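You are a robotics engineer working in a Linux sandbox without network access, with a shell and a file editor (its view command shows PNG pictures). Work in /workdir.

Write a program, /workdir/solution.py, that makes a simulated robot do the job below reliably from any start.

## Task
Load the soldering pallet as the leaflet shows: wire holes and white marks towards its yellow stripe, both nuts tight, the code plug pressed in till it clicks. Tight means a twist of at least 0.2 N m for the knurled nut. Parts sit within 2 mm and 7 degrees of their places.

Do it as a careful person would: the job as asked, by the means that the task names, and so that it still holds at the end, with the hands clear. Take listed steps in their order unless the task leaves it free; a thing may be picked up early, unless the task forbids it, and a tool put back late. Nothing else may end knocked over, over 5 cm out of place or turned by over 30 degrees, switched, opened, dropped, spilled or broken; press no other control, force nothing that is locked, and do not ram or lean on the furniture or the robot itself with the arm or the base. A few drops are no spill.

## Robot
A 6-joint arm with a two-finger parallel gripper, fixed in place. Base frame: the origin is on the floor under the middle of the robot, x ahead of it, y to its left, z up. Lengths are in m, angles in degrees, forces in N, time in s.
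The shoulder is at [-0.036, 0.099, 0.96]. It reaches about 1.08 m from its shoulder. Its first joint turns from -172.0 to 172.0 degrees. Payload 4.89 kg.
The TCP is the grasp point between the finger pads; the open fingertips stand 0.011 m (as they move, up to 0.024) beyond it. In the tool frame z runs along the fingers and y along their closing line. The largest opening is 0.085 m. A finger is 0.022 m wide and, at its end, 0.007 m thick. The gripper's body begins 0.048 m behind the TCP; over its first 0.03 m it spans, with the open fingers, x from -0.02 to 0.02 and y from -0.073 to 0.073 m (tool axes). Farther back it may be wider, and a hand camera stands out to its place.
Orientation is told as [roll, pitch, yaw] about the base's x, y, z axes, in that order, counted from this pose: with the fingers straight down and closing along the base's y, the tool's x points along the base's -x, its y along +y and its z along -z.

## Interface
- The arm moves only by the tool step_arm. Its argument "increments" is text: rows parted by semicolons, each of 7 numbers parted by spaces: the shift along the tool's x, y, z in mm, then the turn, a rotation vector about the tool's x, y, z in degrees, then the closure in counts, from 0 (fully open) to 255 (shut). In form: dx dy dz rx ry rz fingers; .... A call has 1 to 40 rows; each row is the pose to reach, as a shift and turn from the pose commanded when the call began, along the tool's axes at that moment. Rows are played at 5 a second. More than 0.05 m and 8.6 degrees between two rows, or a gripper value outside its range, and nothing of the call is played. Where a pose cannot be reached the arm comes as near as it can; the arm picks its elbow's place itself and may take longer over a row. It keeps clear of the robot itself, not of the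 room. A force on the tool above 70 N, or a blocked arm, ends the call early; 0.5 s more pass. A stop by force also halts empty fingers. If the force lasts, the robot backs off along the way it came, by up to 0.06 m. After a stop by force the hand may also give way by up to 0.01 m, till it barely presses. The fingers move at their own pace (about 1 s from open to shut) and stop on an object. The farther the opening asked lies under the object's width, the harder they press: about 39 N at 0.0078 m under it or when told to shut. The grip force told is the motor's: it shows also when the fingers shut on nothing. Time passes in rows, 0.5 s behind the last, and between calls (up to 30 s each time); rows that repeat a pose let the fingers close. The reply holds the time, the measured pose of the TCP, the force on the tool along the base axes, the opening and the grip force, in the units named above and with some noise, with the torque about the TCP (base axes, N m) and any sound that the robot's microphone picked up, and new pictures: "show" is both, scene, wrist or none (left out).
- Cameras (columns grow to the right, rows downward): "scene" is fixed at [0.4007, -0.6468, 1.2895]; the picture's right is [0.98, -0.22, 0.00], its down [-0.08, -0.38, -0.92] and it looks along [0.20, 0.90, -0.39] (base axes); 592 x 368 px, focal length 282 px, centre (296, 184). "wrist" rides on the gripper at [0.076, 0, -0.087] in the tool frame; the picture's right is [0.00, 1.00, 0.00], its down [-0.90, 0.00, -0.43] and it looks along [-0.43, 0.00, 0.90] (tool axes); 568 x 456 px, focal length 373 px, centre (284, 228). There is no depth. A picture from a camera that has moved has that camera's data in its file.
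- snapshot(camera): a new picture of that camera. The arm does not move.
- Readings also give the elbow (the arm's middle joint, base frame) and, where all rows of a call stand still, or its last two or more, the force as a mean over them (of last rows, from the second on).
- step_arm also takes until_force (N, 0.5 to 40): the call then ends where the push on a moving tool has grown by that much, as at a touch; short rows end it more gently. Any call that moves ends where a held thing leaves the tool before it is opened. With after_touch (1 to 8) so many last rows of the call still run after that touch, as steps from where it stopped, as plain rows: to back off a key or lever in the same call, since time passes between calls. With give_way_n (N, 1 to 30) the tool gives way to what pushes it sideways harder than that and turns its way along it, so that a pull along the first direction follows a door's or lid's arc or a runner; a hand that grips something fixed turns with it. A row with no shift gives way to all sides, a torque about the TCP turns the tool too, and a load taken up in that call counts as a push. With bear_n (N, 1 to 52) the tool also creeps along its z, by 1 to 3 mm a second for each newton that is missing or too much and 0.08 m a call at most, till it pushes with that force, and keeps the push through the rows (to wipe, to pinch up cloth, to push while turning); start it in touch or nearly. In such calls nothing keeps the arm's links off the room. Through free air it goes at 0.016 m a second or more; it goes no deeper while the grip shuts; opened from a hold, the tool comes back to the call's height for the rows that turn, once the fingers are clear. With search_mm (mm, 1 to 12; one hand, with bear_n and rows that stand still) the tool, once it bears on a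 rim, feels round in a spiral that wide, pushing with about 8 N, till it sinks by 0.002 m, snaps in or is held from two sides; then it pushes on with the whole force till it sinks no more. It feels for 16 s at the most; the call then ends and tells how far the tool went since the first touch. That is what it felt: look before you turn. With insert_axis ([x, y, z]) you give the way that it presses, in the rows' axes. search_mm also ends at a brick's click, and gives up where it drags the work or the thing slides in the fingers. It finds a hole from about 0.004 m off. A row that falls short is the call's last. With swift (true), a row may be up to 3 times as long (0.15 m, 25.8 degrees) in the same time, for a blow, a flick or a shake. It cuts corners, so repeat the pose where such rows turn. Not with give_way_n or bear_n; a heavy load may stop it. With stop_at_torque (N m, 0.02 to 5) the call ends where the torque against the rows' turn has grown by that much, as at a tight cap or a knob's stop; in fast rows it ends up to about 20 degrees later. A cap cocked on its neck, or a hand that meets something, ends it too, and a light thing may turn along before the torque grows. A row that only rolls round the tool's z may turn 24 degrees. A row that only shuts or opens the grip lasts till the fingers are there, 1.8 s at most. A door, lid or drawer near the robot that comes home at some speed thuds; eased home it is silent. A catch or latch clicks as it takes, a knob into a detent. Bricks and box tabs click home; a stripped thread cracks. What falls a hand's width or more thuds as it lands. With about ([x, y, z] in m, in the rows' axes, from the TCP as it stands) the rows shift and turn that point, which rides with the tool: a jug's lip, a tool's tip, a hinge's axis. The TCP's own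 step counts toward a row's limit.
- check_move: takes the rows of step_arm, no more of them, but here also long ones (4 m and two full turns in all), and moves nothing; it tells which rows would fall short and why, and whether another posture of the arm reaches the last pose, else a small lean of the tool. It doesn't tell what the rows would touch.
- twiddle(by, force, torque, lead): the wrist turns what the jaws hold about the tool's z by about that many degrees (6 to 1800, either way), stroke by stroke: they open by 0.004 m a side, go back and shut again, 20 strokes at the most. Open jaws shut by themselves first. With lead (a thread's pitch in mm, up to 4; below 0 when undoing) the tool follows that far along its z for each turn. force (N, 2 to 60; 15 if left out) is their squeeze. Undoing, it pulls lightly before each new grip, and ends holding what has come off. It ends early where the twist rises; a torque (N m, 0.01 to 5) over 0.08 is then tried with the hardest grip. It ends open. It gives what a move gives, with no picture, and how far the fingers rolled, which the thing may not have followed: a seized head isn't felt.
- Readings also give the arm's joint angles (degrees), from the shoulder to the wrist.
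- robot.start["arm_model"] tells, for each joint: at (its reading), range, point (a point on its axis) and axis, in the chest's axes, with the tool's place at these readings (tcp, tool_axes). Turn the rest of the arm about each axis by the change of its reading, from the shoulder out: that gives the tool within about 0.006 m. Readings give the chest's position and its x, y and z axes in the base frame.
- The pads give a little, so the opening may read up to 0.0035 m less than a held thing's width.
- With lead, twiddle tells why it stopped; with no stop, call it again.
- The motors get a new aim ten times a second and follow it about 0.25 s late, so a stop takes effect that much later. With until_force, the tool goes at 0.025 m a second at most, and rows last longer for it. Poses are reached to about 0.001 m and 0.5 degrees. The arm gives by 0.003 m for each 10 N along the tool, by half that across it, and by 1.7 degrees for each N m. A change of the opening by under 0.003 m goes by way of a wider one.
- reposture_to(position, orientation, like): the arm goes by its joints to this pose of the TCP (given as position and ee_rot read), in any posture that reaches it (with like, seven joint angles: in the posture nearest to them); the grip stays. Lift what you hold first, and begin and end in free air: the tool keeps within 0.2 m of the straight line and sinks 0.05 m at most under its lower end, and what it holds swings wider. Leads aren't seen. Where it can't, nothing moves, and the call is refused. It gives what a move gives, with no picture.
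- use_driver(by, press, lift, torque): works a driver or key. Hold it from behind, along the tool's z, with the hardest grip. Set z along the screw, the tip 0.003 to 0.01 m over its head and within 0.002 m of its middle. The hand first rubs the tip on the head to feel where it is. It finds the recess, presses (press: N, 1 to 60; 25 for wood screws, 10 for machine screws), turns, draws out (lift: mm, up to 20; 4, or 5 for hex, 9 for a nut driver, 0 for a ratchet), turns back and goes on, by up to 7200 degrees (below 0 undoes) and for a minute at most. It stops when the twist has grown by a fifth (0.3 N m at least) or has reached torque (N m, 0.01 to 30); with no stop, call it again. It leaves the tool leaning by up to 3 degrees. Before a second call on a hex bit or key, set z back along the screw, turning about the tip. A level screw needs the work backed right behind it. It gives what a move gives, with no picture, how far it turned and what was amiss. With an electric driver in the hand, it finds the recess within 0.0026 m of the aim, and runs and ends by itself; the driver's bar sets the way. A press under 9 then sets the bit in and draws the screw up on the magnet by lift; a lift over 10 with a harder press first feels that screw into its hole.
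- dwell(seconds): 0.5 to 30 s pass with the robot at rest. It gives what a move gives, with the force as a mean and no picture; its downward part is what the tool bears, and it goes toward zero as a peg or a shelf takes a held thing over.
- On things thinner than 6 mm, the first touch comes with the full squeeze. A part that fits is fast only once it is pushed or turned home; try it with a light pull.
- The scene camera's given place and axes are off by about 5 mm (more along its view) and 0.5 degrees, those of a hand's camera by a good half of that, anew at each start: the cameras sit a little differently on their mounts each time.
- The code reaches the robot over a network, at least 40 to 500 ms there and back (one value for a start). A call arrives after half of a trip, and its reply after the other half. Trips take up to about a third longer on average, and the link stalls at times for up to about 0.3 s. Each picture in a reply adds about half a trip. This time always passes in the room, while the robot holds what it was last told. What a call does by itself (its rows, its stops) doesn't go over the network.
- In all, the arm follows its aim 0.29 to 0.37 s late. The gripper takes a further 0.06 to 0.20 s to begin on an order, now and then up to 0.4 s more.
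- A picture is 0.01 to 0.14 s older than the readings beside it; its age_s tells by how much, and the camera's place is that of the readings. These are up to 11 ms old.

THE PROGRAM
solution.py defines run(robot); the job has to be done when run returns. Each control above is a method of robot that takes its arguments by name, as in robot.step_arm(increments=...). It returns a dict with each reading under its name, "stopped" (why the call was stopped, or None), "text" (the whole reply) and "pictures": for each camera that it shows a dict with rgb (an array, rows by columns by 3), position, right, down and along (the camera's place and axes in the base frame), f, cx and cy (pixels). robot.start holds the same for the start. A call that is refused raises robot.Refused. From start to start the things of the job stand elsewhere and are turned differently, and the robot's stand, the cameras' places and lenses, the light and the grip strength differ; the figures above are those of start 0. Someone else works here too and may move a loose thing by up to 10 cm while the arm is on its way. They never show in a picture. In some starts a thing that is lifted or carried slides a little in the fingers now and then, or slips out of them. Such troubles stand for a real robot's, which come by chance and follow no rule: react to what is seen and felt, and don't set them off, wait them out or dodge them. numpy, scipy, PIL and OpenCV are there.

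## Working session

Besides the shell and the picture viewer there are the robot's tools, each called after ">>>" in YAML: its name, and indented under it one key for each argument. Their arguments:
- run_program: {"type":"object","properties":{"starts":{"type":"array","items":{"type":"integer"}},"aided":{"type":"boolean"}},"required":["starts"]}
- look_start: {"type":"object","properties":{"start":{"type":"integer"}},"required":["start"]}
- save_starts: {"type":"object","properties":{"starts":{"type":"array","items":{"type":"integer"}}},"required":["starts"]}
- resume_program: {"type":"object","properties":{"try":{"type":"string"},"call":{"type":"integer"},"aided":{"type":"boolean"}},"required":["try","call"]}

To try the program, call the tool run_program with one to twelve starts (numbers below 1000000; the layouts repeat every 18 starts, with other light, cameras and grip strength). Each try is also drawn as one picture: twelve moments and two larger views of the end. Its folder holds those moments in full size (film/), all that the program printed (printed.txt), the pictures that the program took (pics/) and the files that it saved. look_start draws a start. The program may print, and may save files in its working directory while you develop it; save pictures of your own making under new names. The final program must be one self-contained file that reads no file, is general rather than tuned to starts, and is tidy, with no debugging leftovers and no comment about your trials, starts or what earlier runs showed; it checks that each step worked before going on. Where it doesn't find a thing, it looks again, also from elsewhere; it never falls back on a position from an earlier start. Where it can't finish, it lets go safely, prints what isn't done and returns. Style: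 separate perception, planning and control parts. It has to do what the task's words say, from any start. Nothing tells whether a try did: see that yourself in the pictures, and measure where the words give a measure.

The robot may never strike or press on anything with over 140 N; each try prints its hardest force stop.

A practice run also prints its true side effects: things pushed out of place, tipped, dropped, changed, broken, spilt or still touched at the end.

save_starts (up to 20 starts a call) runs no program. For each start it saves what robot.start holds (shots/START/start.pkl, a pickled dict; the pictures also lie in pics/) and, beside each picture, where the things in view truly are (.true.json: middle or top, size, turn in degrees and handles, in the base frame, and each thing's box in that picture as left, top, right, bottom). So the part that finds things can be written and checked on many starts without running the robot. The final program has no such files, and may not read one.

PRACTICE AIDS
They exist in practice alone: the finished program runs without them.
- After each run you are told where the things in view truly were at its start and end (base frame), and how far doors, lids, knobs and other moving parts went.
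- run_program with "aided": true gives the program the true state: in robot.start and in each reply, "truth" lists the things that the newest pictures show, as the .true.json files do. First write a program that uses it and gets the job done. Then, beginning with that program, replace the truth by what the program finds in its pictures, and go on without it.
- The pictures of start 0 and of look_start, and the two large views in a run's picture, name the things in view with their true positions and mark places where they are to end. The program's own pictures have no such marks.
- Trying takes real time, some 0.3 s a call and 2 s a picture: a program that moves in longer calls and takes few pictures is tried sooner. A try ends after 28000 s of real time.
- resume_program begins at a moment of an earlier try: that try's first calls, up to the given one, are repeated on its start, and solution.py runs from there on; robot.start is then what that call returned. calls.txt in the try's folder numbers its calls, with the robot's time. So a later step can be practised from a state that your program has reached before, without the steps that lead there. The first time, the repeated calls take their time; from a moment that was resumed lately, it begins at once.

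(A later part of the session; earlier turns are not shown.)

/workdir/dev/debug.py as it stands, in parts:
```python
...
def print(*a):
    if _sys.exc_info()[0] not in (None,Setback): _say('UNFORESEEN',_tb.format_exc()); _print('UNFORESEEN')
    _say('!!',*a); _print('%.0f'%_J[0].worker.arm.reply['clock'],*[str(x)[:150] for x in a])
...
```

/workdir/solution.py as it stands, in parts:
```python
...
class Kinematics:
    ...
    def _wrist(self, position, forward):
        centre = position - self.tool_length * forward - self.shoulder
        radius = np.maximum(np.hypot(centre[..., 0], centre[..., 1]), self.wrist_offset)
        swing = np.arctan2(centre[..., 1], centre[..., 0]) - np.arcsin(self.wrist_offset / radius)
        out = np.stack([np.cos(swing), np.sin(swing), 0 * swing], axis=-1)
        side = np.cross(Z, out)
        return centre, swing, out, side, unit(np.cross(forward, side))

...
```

```bash
cd /workdir; cmp solution.py dev/solution_026.py && echo same; ls runs | grep '^026'; cat dev/p123.py | head -40; ls runs/026_start146/pics | tail -8; ls runs/026_start146
```

```text
same
026_start141
026_start146
026_start147
026_start148
026_start149
026_start151
026_start154
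026_start155
026_start156
026_start157
026_start160
026_start161
from runs import *
import json
RUN='024_start123'
def files(run=RUN): return sorted(glob.glob('/workdir/runs/%s/pics/*_wrist.json'%run),key=lambda f:int(os.path.basename(f).split('_')[0]))
def pview(f,cam,gap=FULL_GAP):
    d=json.load(open(f)); d['rgb']=cv2.imread(f[:-5]+'.png')[...,::-1]
    R=np.array([d['right'],d['down'],d['along']]).T; u,_,vt=np.linalg.svd(R)
    return View(d,pose(u@vt,d['position'])@inverse(CAMERA_MOUNT),gap,cam)
if __name__=='__main__':
    F=files(); ims=[]
    for i in map(int,sys.argv[2:]):
        im=cv2.imread(F[i][:-5]+'.png'); cv2.putText(im,str(i),(5,25),0,.9,(0,255,255),2); ims.append(im)
    tile(ims,3,sys.argv[1])
611_wrist.json
611_wrist.png
624_wrist.json
624_wrist.png
626_wrist.json
626_wrist.png
628_wrist.json
628_wrist.png
calls.txt
film
film.png
pics
printed.txt
solution.py
```

```bash
cd /workdir/dev; cat > last026.py <<'E'
import glob,os,cv2,numpy as np
S=[141,146,147,148,149,151,154,155,156,157,160,161]
def files(run): return sorted(glob.glob('/workdir/runs/%s/pics/*_wrist.png'%run),key=lambda f:int(os.path.basename(f).split('_')[0]))
for k in range(2):
    ims=[]
    for s in S[6*k:6*k+6]:
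        im=cv2.imread(files('026_start%d'%s)[-1]); cv2.putText(im,str(s),(5,25),0,.9,(0,255,255),2); ims.append(im)
    cv2.imwrite('/workdir/dev/last026_%d.png'%k,np.vstack([np.hstack(ims[:3]),np.hstack(ims[3:])]))
E
python3 last026.py; for s in 141 146 147 148 149 151 154 155 156 157 160 161; do echo == $s; cat ../runs/026_start$s/printed.txt; cmp ../runs/026_start$s/solution.py ../solution.py; done; ls ../runs/026_start146/film
```

```text
== 141
Setback: the fingers didn't close on the screw terminal as they should.
Setback: the knurled nut is not where it was thought to be.
Setback: the knurled nut is not where it was thought to be.
The pallet is loaded.
== 146
Setback: the relay has slipped out of the fingers.
The pallet is loaded.
== 147
Setback: the fingers didn't close on the screw terminal as they should.
Setback: there is no free way for the arm.
The pallet is loaded.
== 148
The pallet is loaded.
== 149
Setback: the fingers didn't close on the screw terminal as they should.
The pallet is loaded.
== 151
The pallet is loaded.
== 154
The pallet is loaded.
== 155
The pallet is loaded.
== 156
The pallet is loaded.
== 157
The pallet is loaded.
== 160
Setback: the relay has slipped out of the fingers.
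Setback: the relay is not where it was thought to be.
Setback: the relay has slipped out of the fingers.
Setback: the board has slipped out of the fingers.
The pallet is loaded.
== 161
Setback: the fingers didn't close on the knurled nut as they should.
The pallet is loaded.
00_0s.png
01_36s.png
02_105s.png
03_146s.png
04_208s.png
05_309s.png
06_384s.png
07_533s.png
08_745s.png
09_921s.png
10_1085s.png
11_1237s.png
```

View /workdir/dev/last026_0.png

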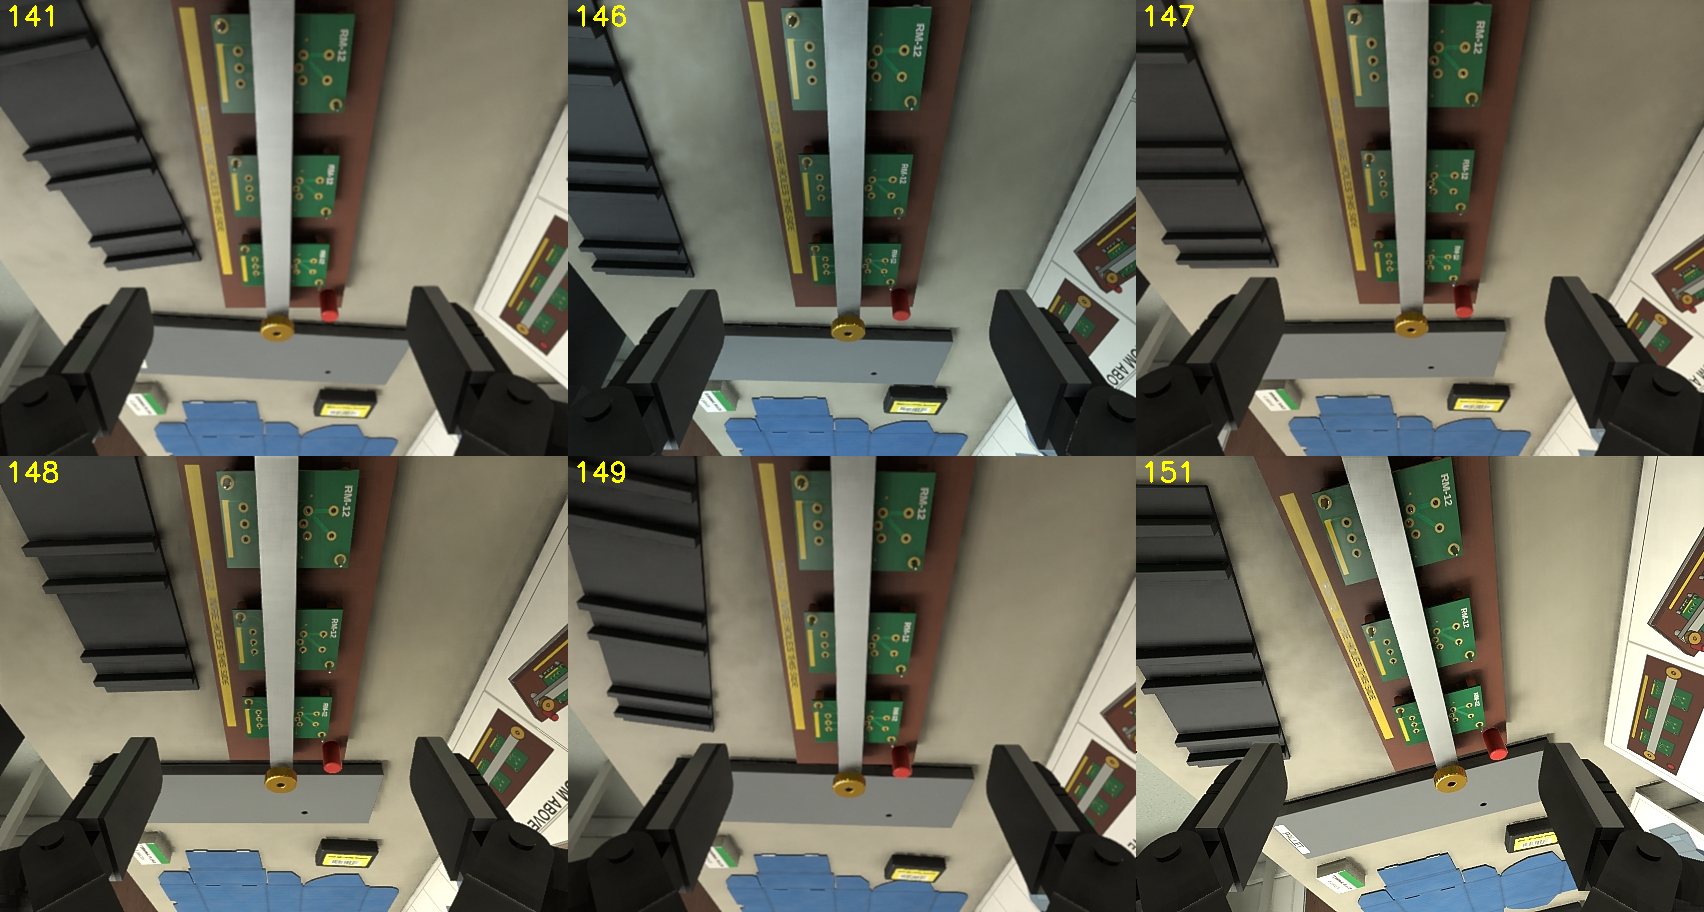

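View /workdir/dev/last026_1.png

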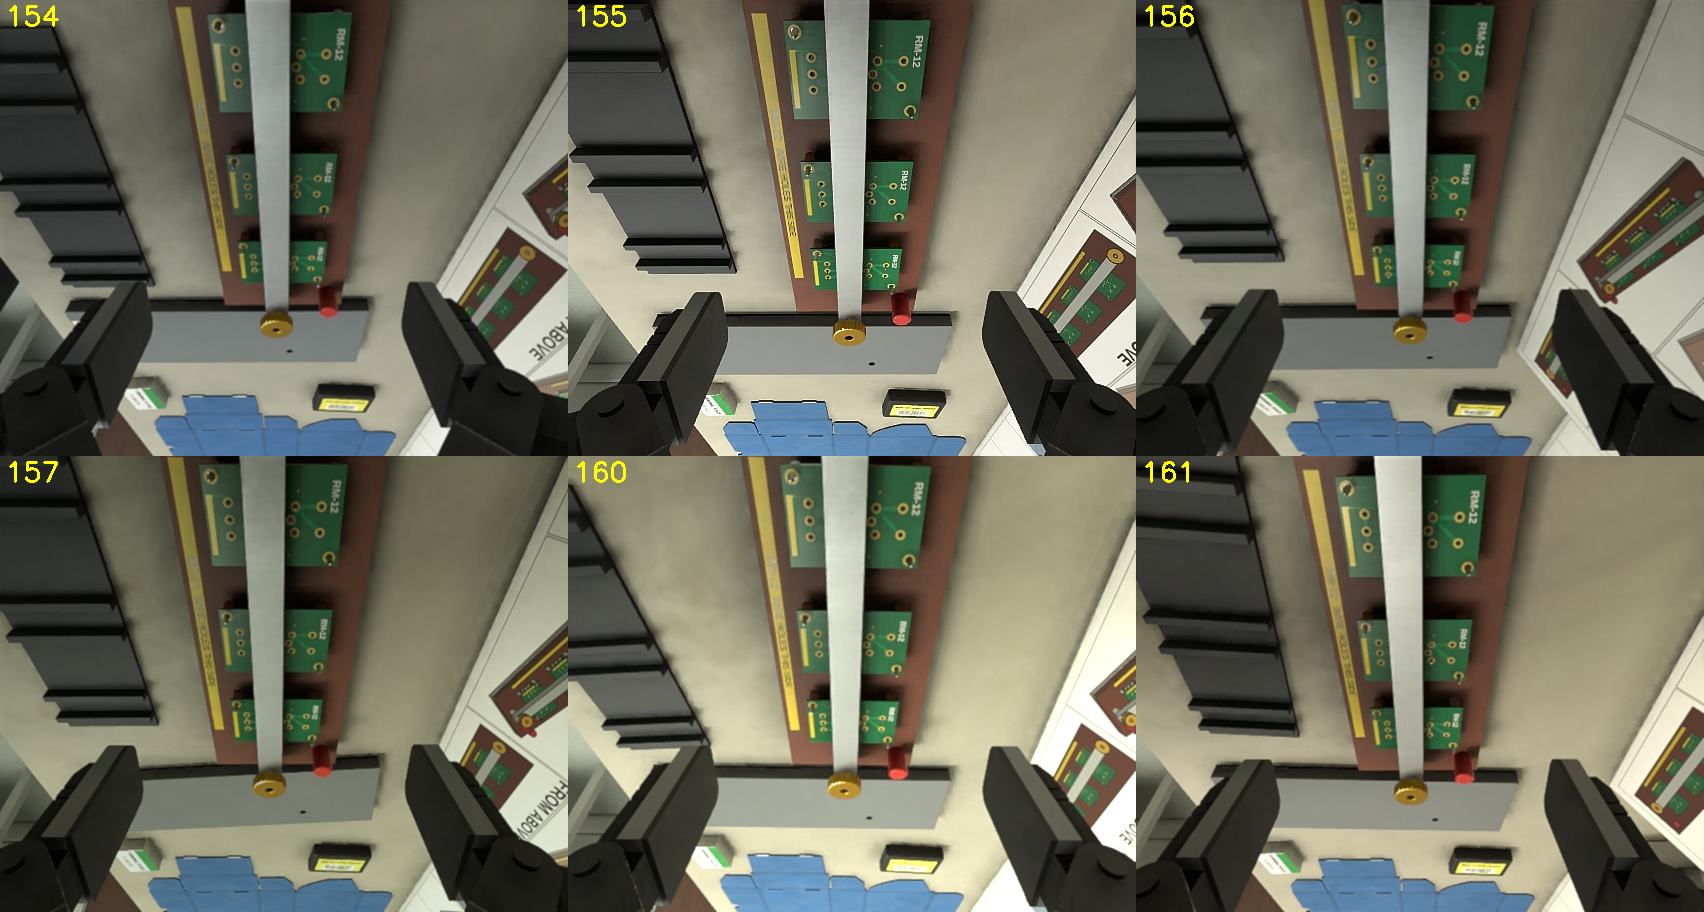

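```bash
cd /workdir/dev; cat > last026b.py <<'E'
import glob,os,cv2,numpy as np
S=[141,146,147,148,149,151,154,155,156,157,160,161]
def files(run): return sorted(glob.glob('/workdir/runs/%s/pics/*_wrist.png'%run),key=lambda f:int(os.path.basename(f).split('_')[0]))
for n in (2,3):
    ims=[]
    for s in S:
        f=files('026_start%d'%s)[-n]
        im=cv2.imread(f); cv2.putText(im,'%d #%s'%(s,os.path.basename(f).split('_')[0]),(5,25),0,.9,(0,255,255),2); ims.append(cv2.resize(im,None,fx=.8,fy=.8,interpolation=cv2.INTER_AREA))
    cv2.imwrite('/workdir/dev/last026b_%d.png'%n,np.vstack([np.hstack(ims[i:i+4]) for i in (0,4,8)]))
E
python3 last026b.py; tail -14 ../runs/026_start146/calls.txt | cut -c1-220
```

```text
560 1215.5 s step_arm
561 1217.1 s step_arm
562 1218.7 s step_arm
563 1220.2 s step_arm
564 1221.2 s step_arm
565 1222.2 s step_arm
566 1223.5 s step_arm
567 1225.5 s step_arm
568 1227.4 s step_arm
569 1228.3 s step_arm
570 1231.3 s step_arm
571 1232.2 s step_arm
572 1236.0 s step_arm
573 1237.0 s step_arm
```

View /workdir/dev/last026b_3.png

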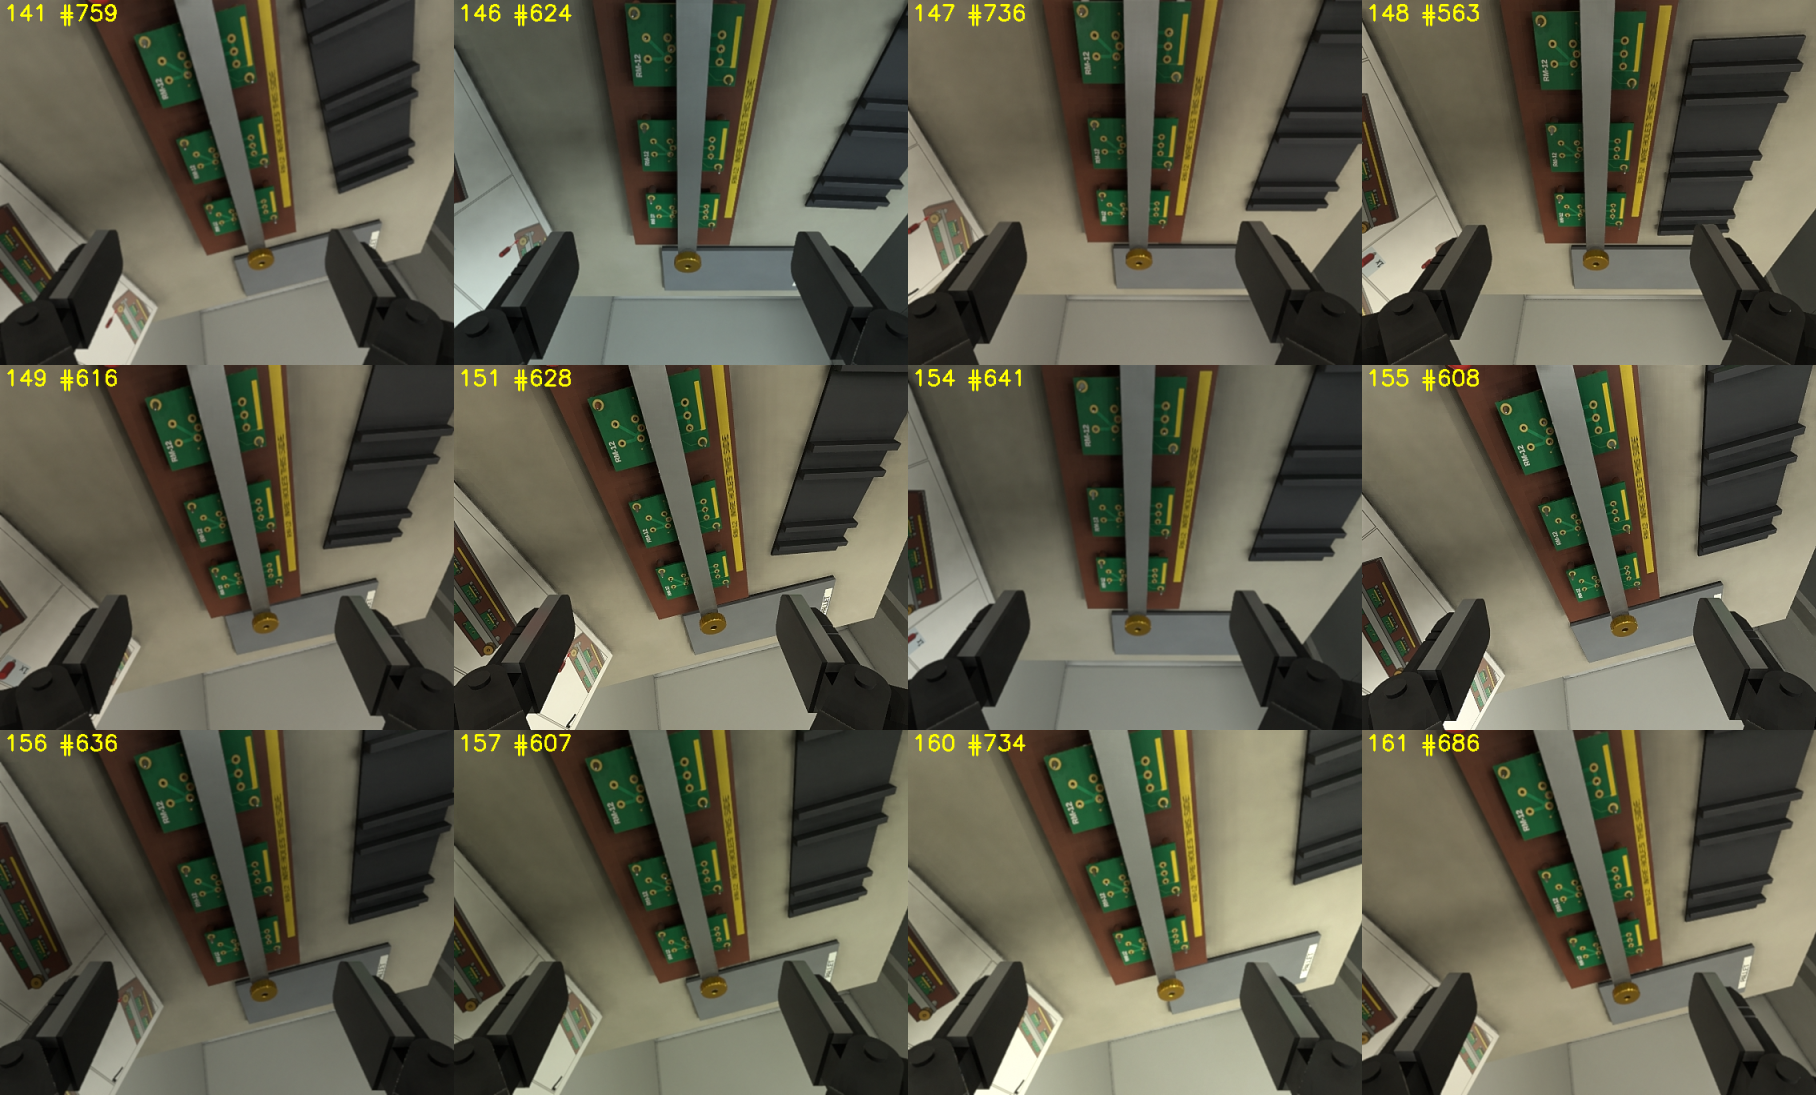

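View /workdir/runs/026_start160/film.png

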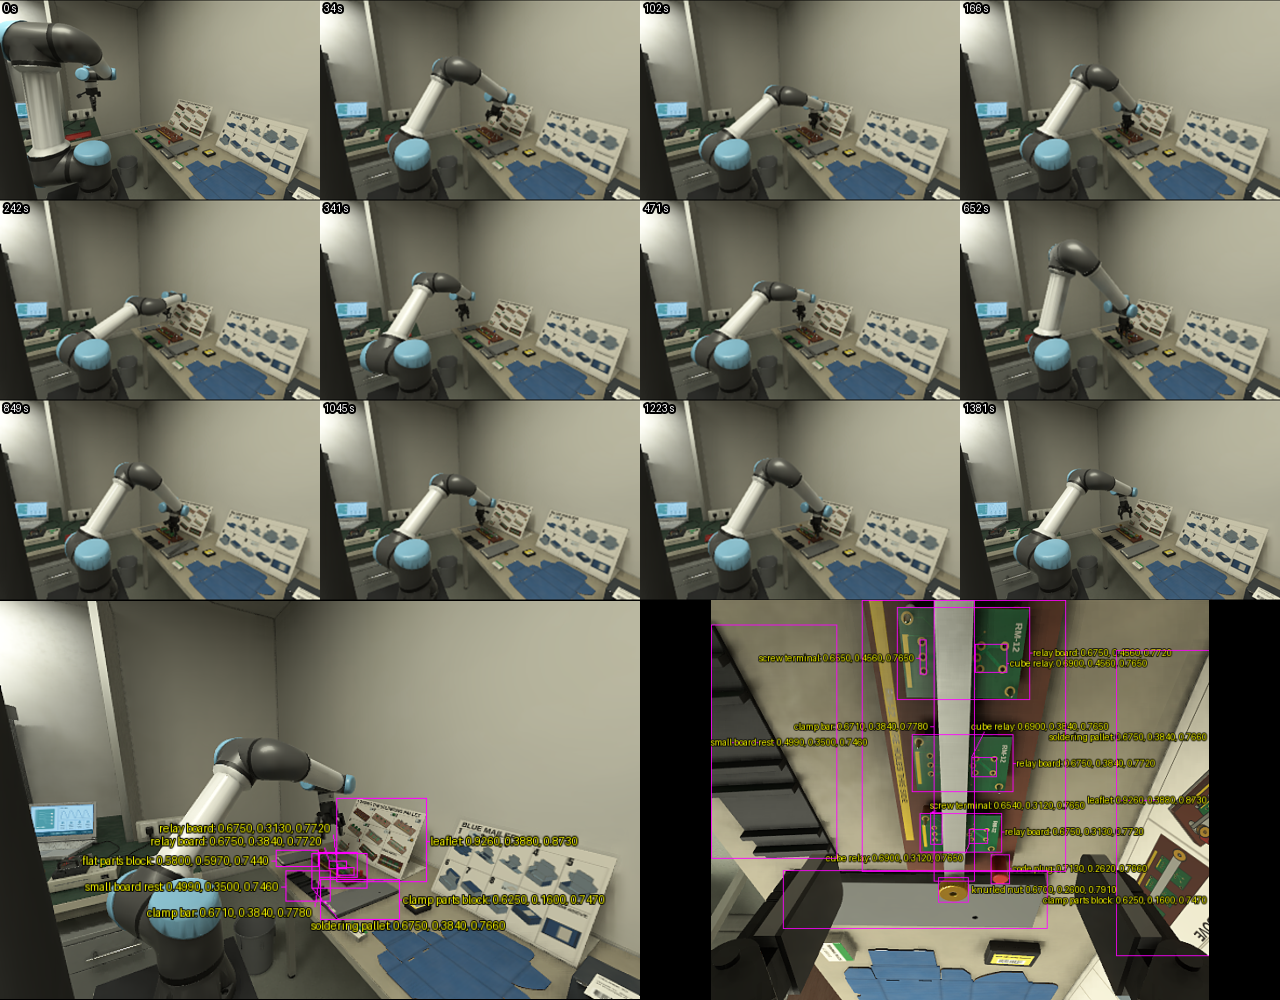

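```bash
cd /workdir/dev; cat > last026c.py <<'E'
import glob,os,cv2,numpy as np
def files(run): return sorted(glob.glob('/workdir/runs/%s/pics/*_wrist.png'%run),key=lambda f:int(os.path.basename(f).split('_')[0]))
F=files('026_start160'); print(len(F))
ims=[]
sel=F[int(len(F)*.5):]
for f in sel:
    im=cv2.imread(f); cv2.putText(im,os.path.basename(f).split('_')[0],(5,45),0,1.8,(0,255,255),4); ims.append(cv2.resize(im,(190,152),interpolation=cv2.INTER_AREA))
while len(ims)%10: ims.append(np.zeros_like(ims[0]))
cv2.imwrite('/workdir/dev/last026c.png',np.vstack([np.hstack(ims[i:i+10]) for i in range(0,len(ims),10)]))
E
python3 last026c.py; grep -n "def inspect\|def final\|def run\|def check_" ../solution.py
```

```text
176
2136:    def check_grip(self):
2140:    def check_hold(self):
2366:    def run_down(self, nut, seat):
2504:    def inspect(self, places):
2685:    def run(self):
2695:def run(robot):
```

View /workdir/dev/last026c.png

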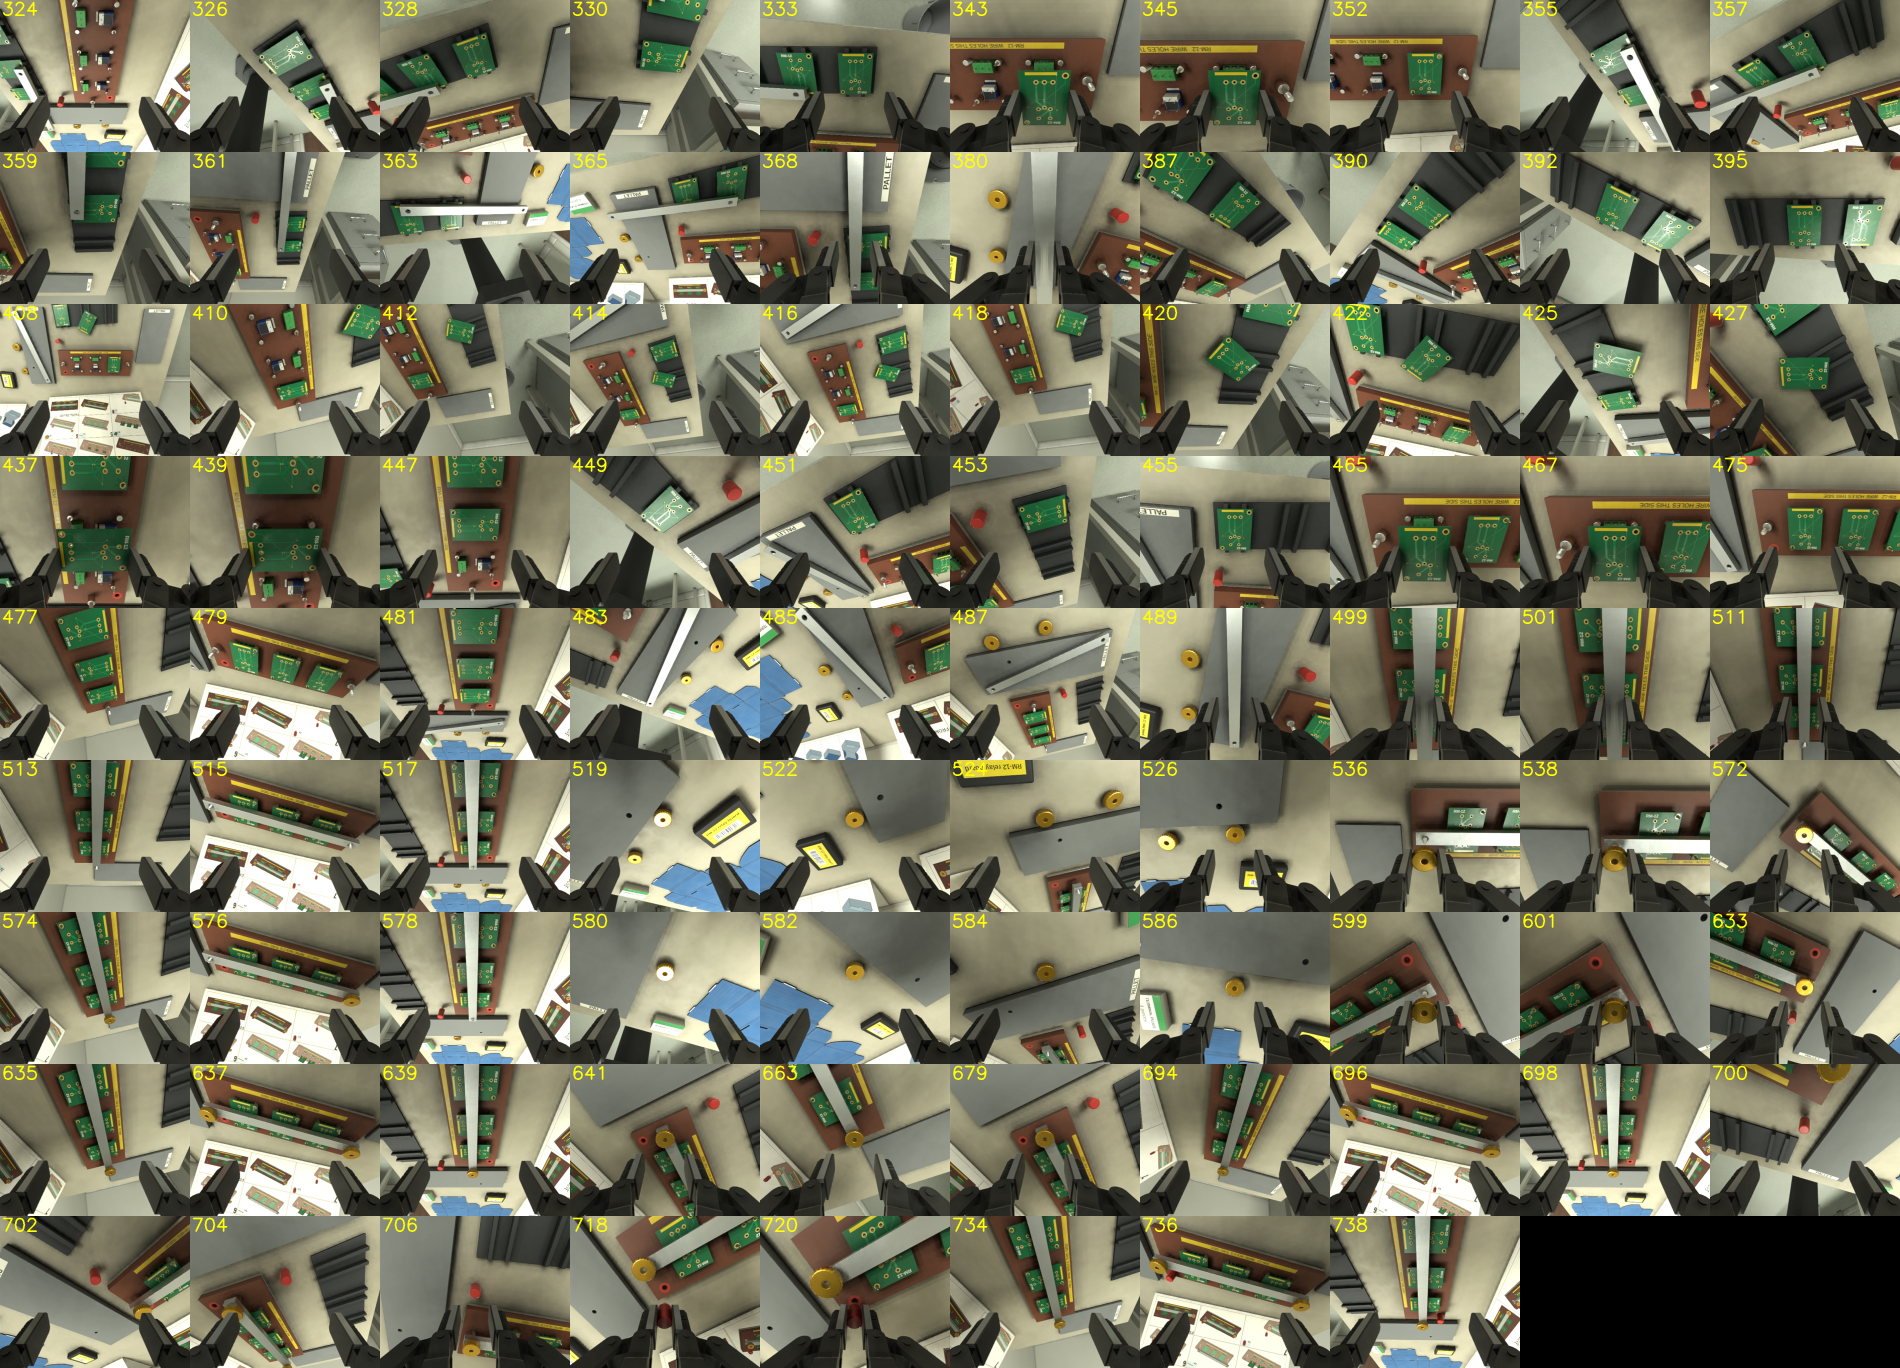

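```bash
cd /workdir/dev; cat > last026d.py <<'E'
import glob,os,cv2,numpy as np
S=[141,146,147,148,149,151,154,155,156,157,160,161]
def files(run): return sorted(glob.glob('/workdir/runs/%s/pics/*_wrist.png'%run),key=lambda f:int(os.path.basename(f).split('_')[0]))
ims=[]
for s in S:
    im=cv2.imread(files('026_start%d'%s)[-2])[40:310]; im=cv2.resize(im,None,fx=1.15,fy=1.15,interpolation=cv2.INTER_CUBIC); cv2.putText(im,str(s),(5,25),0,.9,(0,255,255),2); ims.append(im)
cv2.imwrite('/workdir/dev/last026d.png',np.vstack([np.hstack(ims[i:i+3]) for i in (0,3,6,9)]))
E
python3 last026d.py
```

```text
(no output)
```

View /workdir/dev/last026d.png

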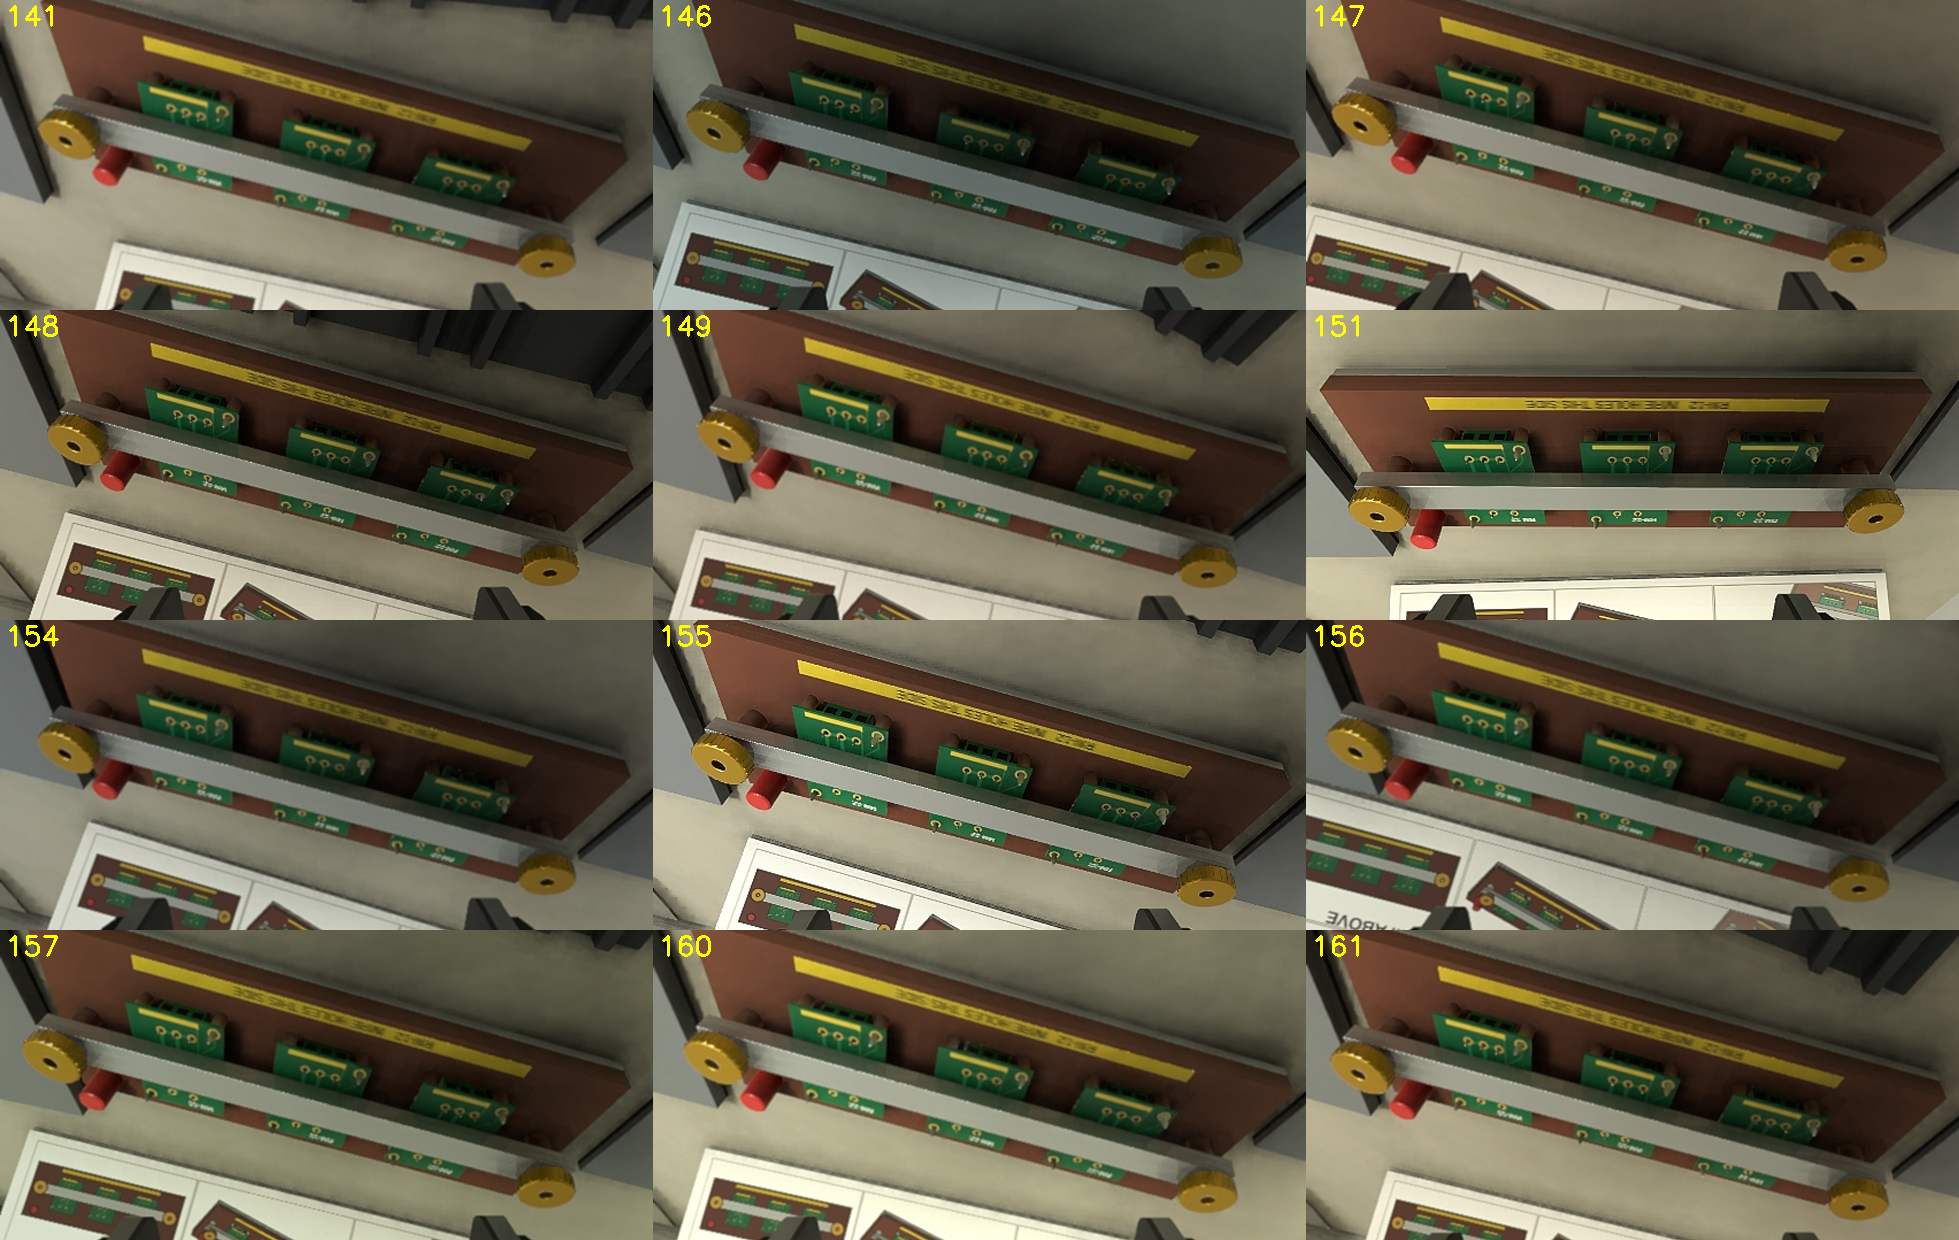

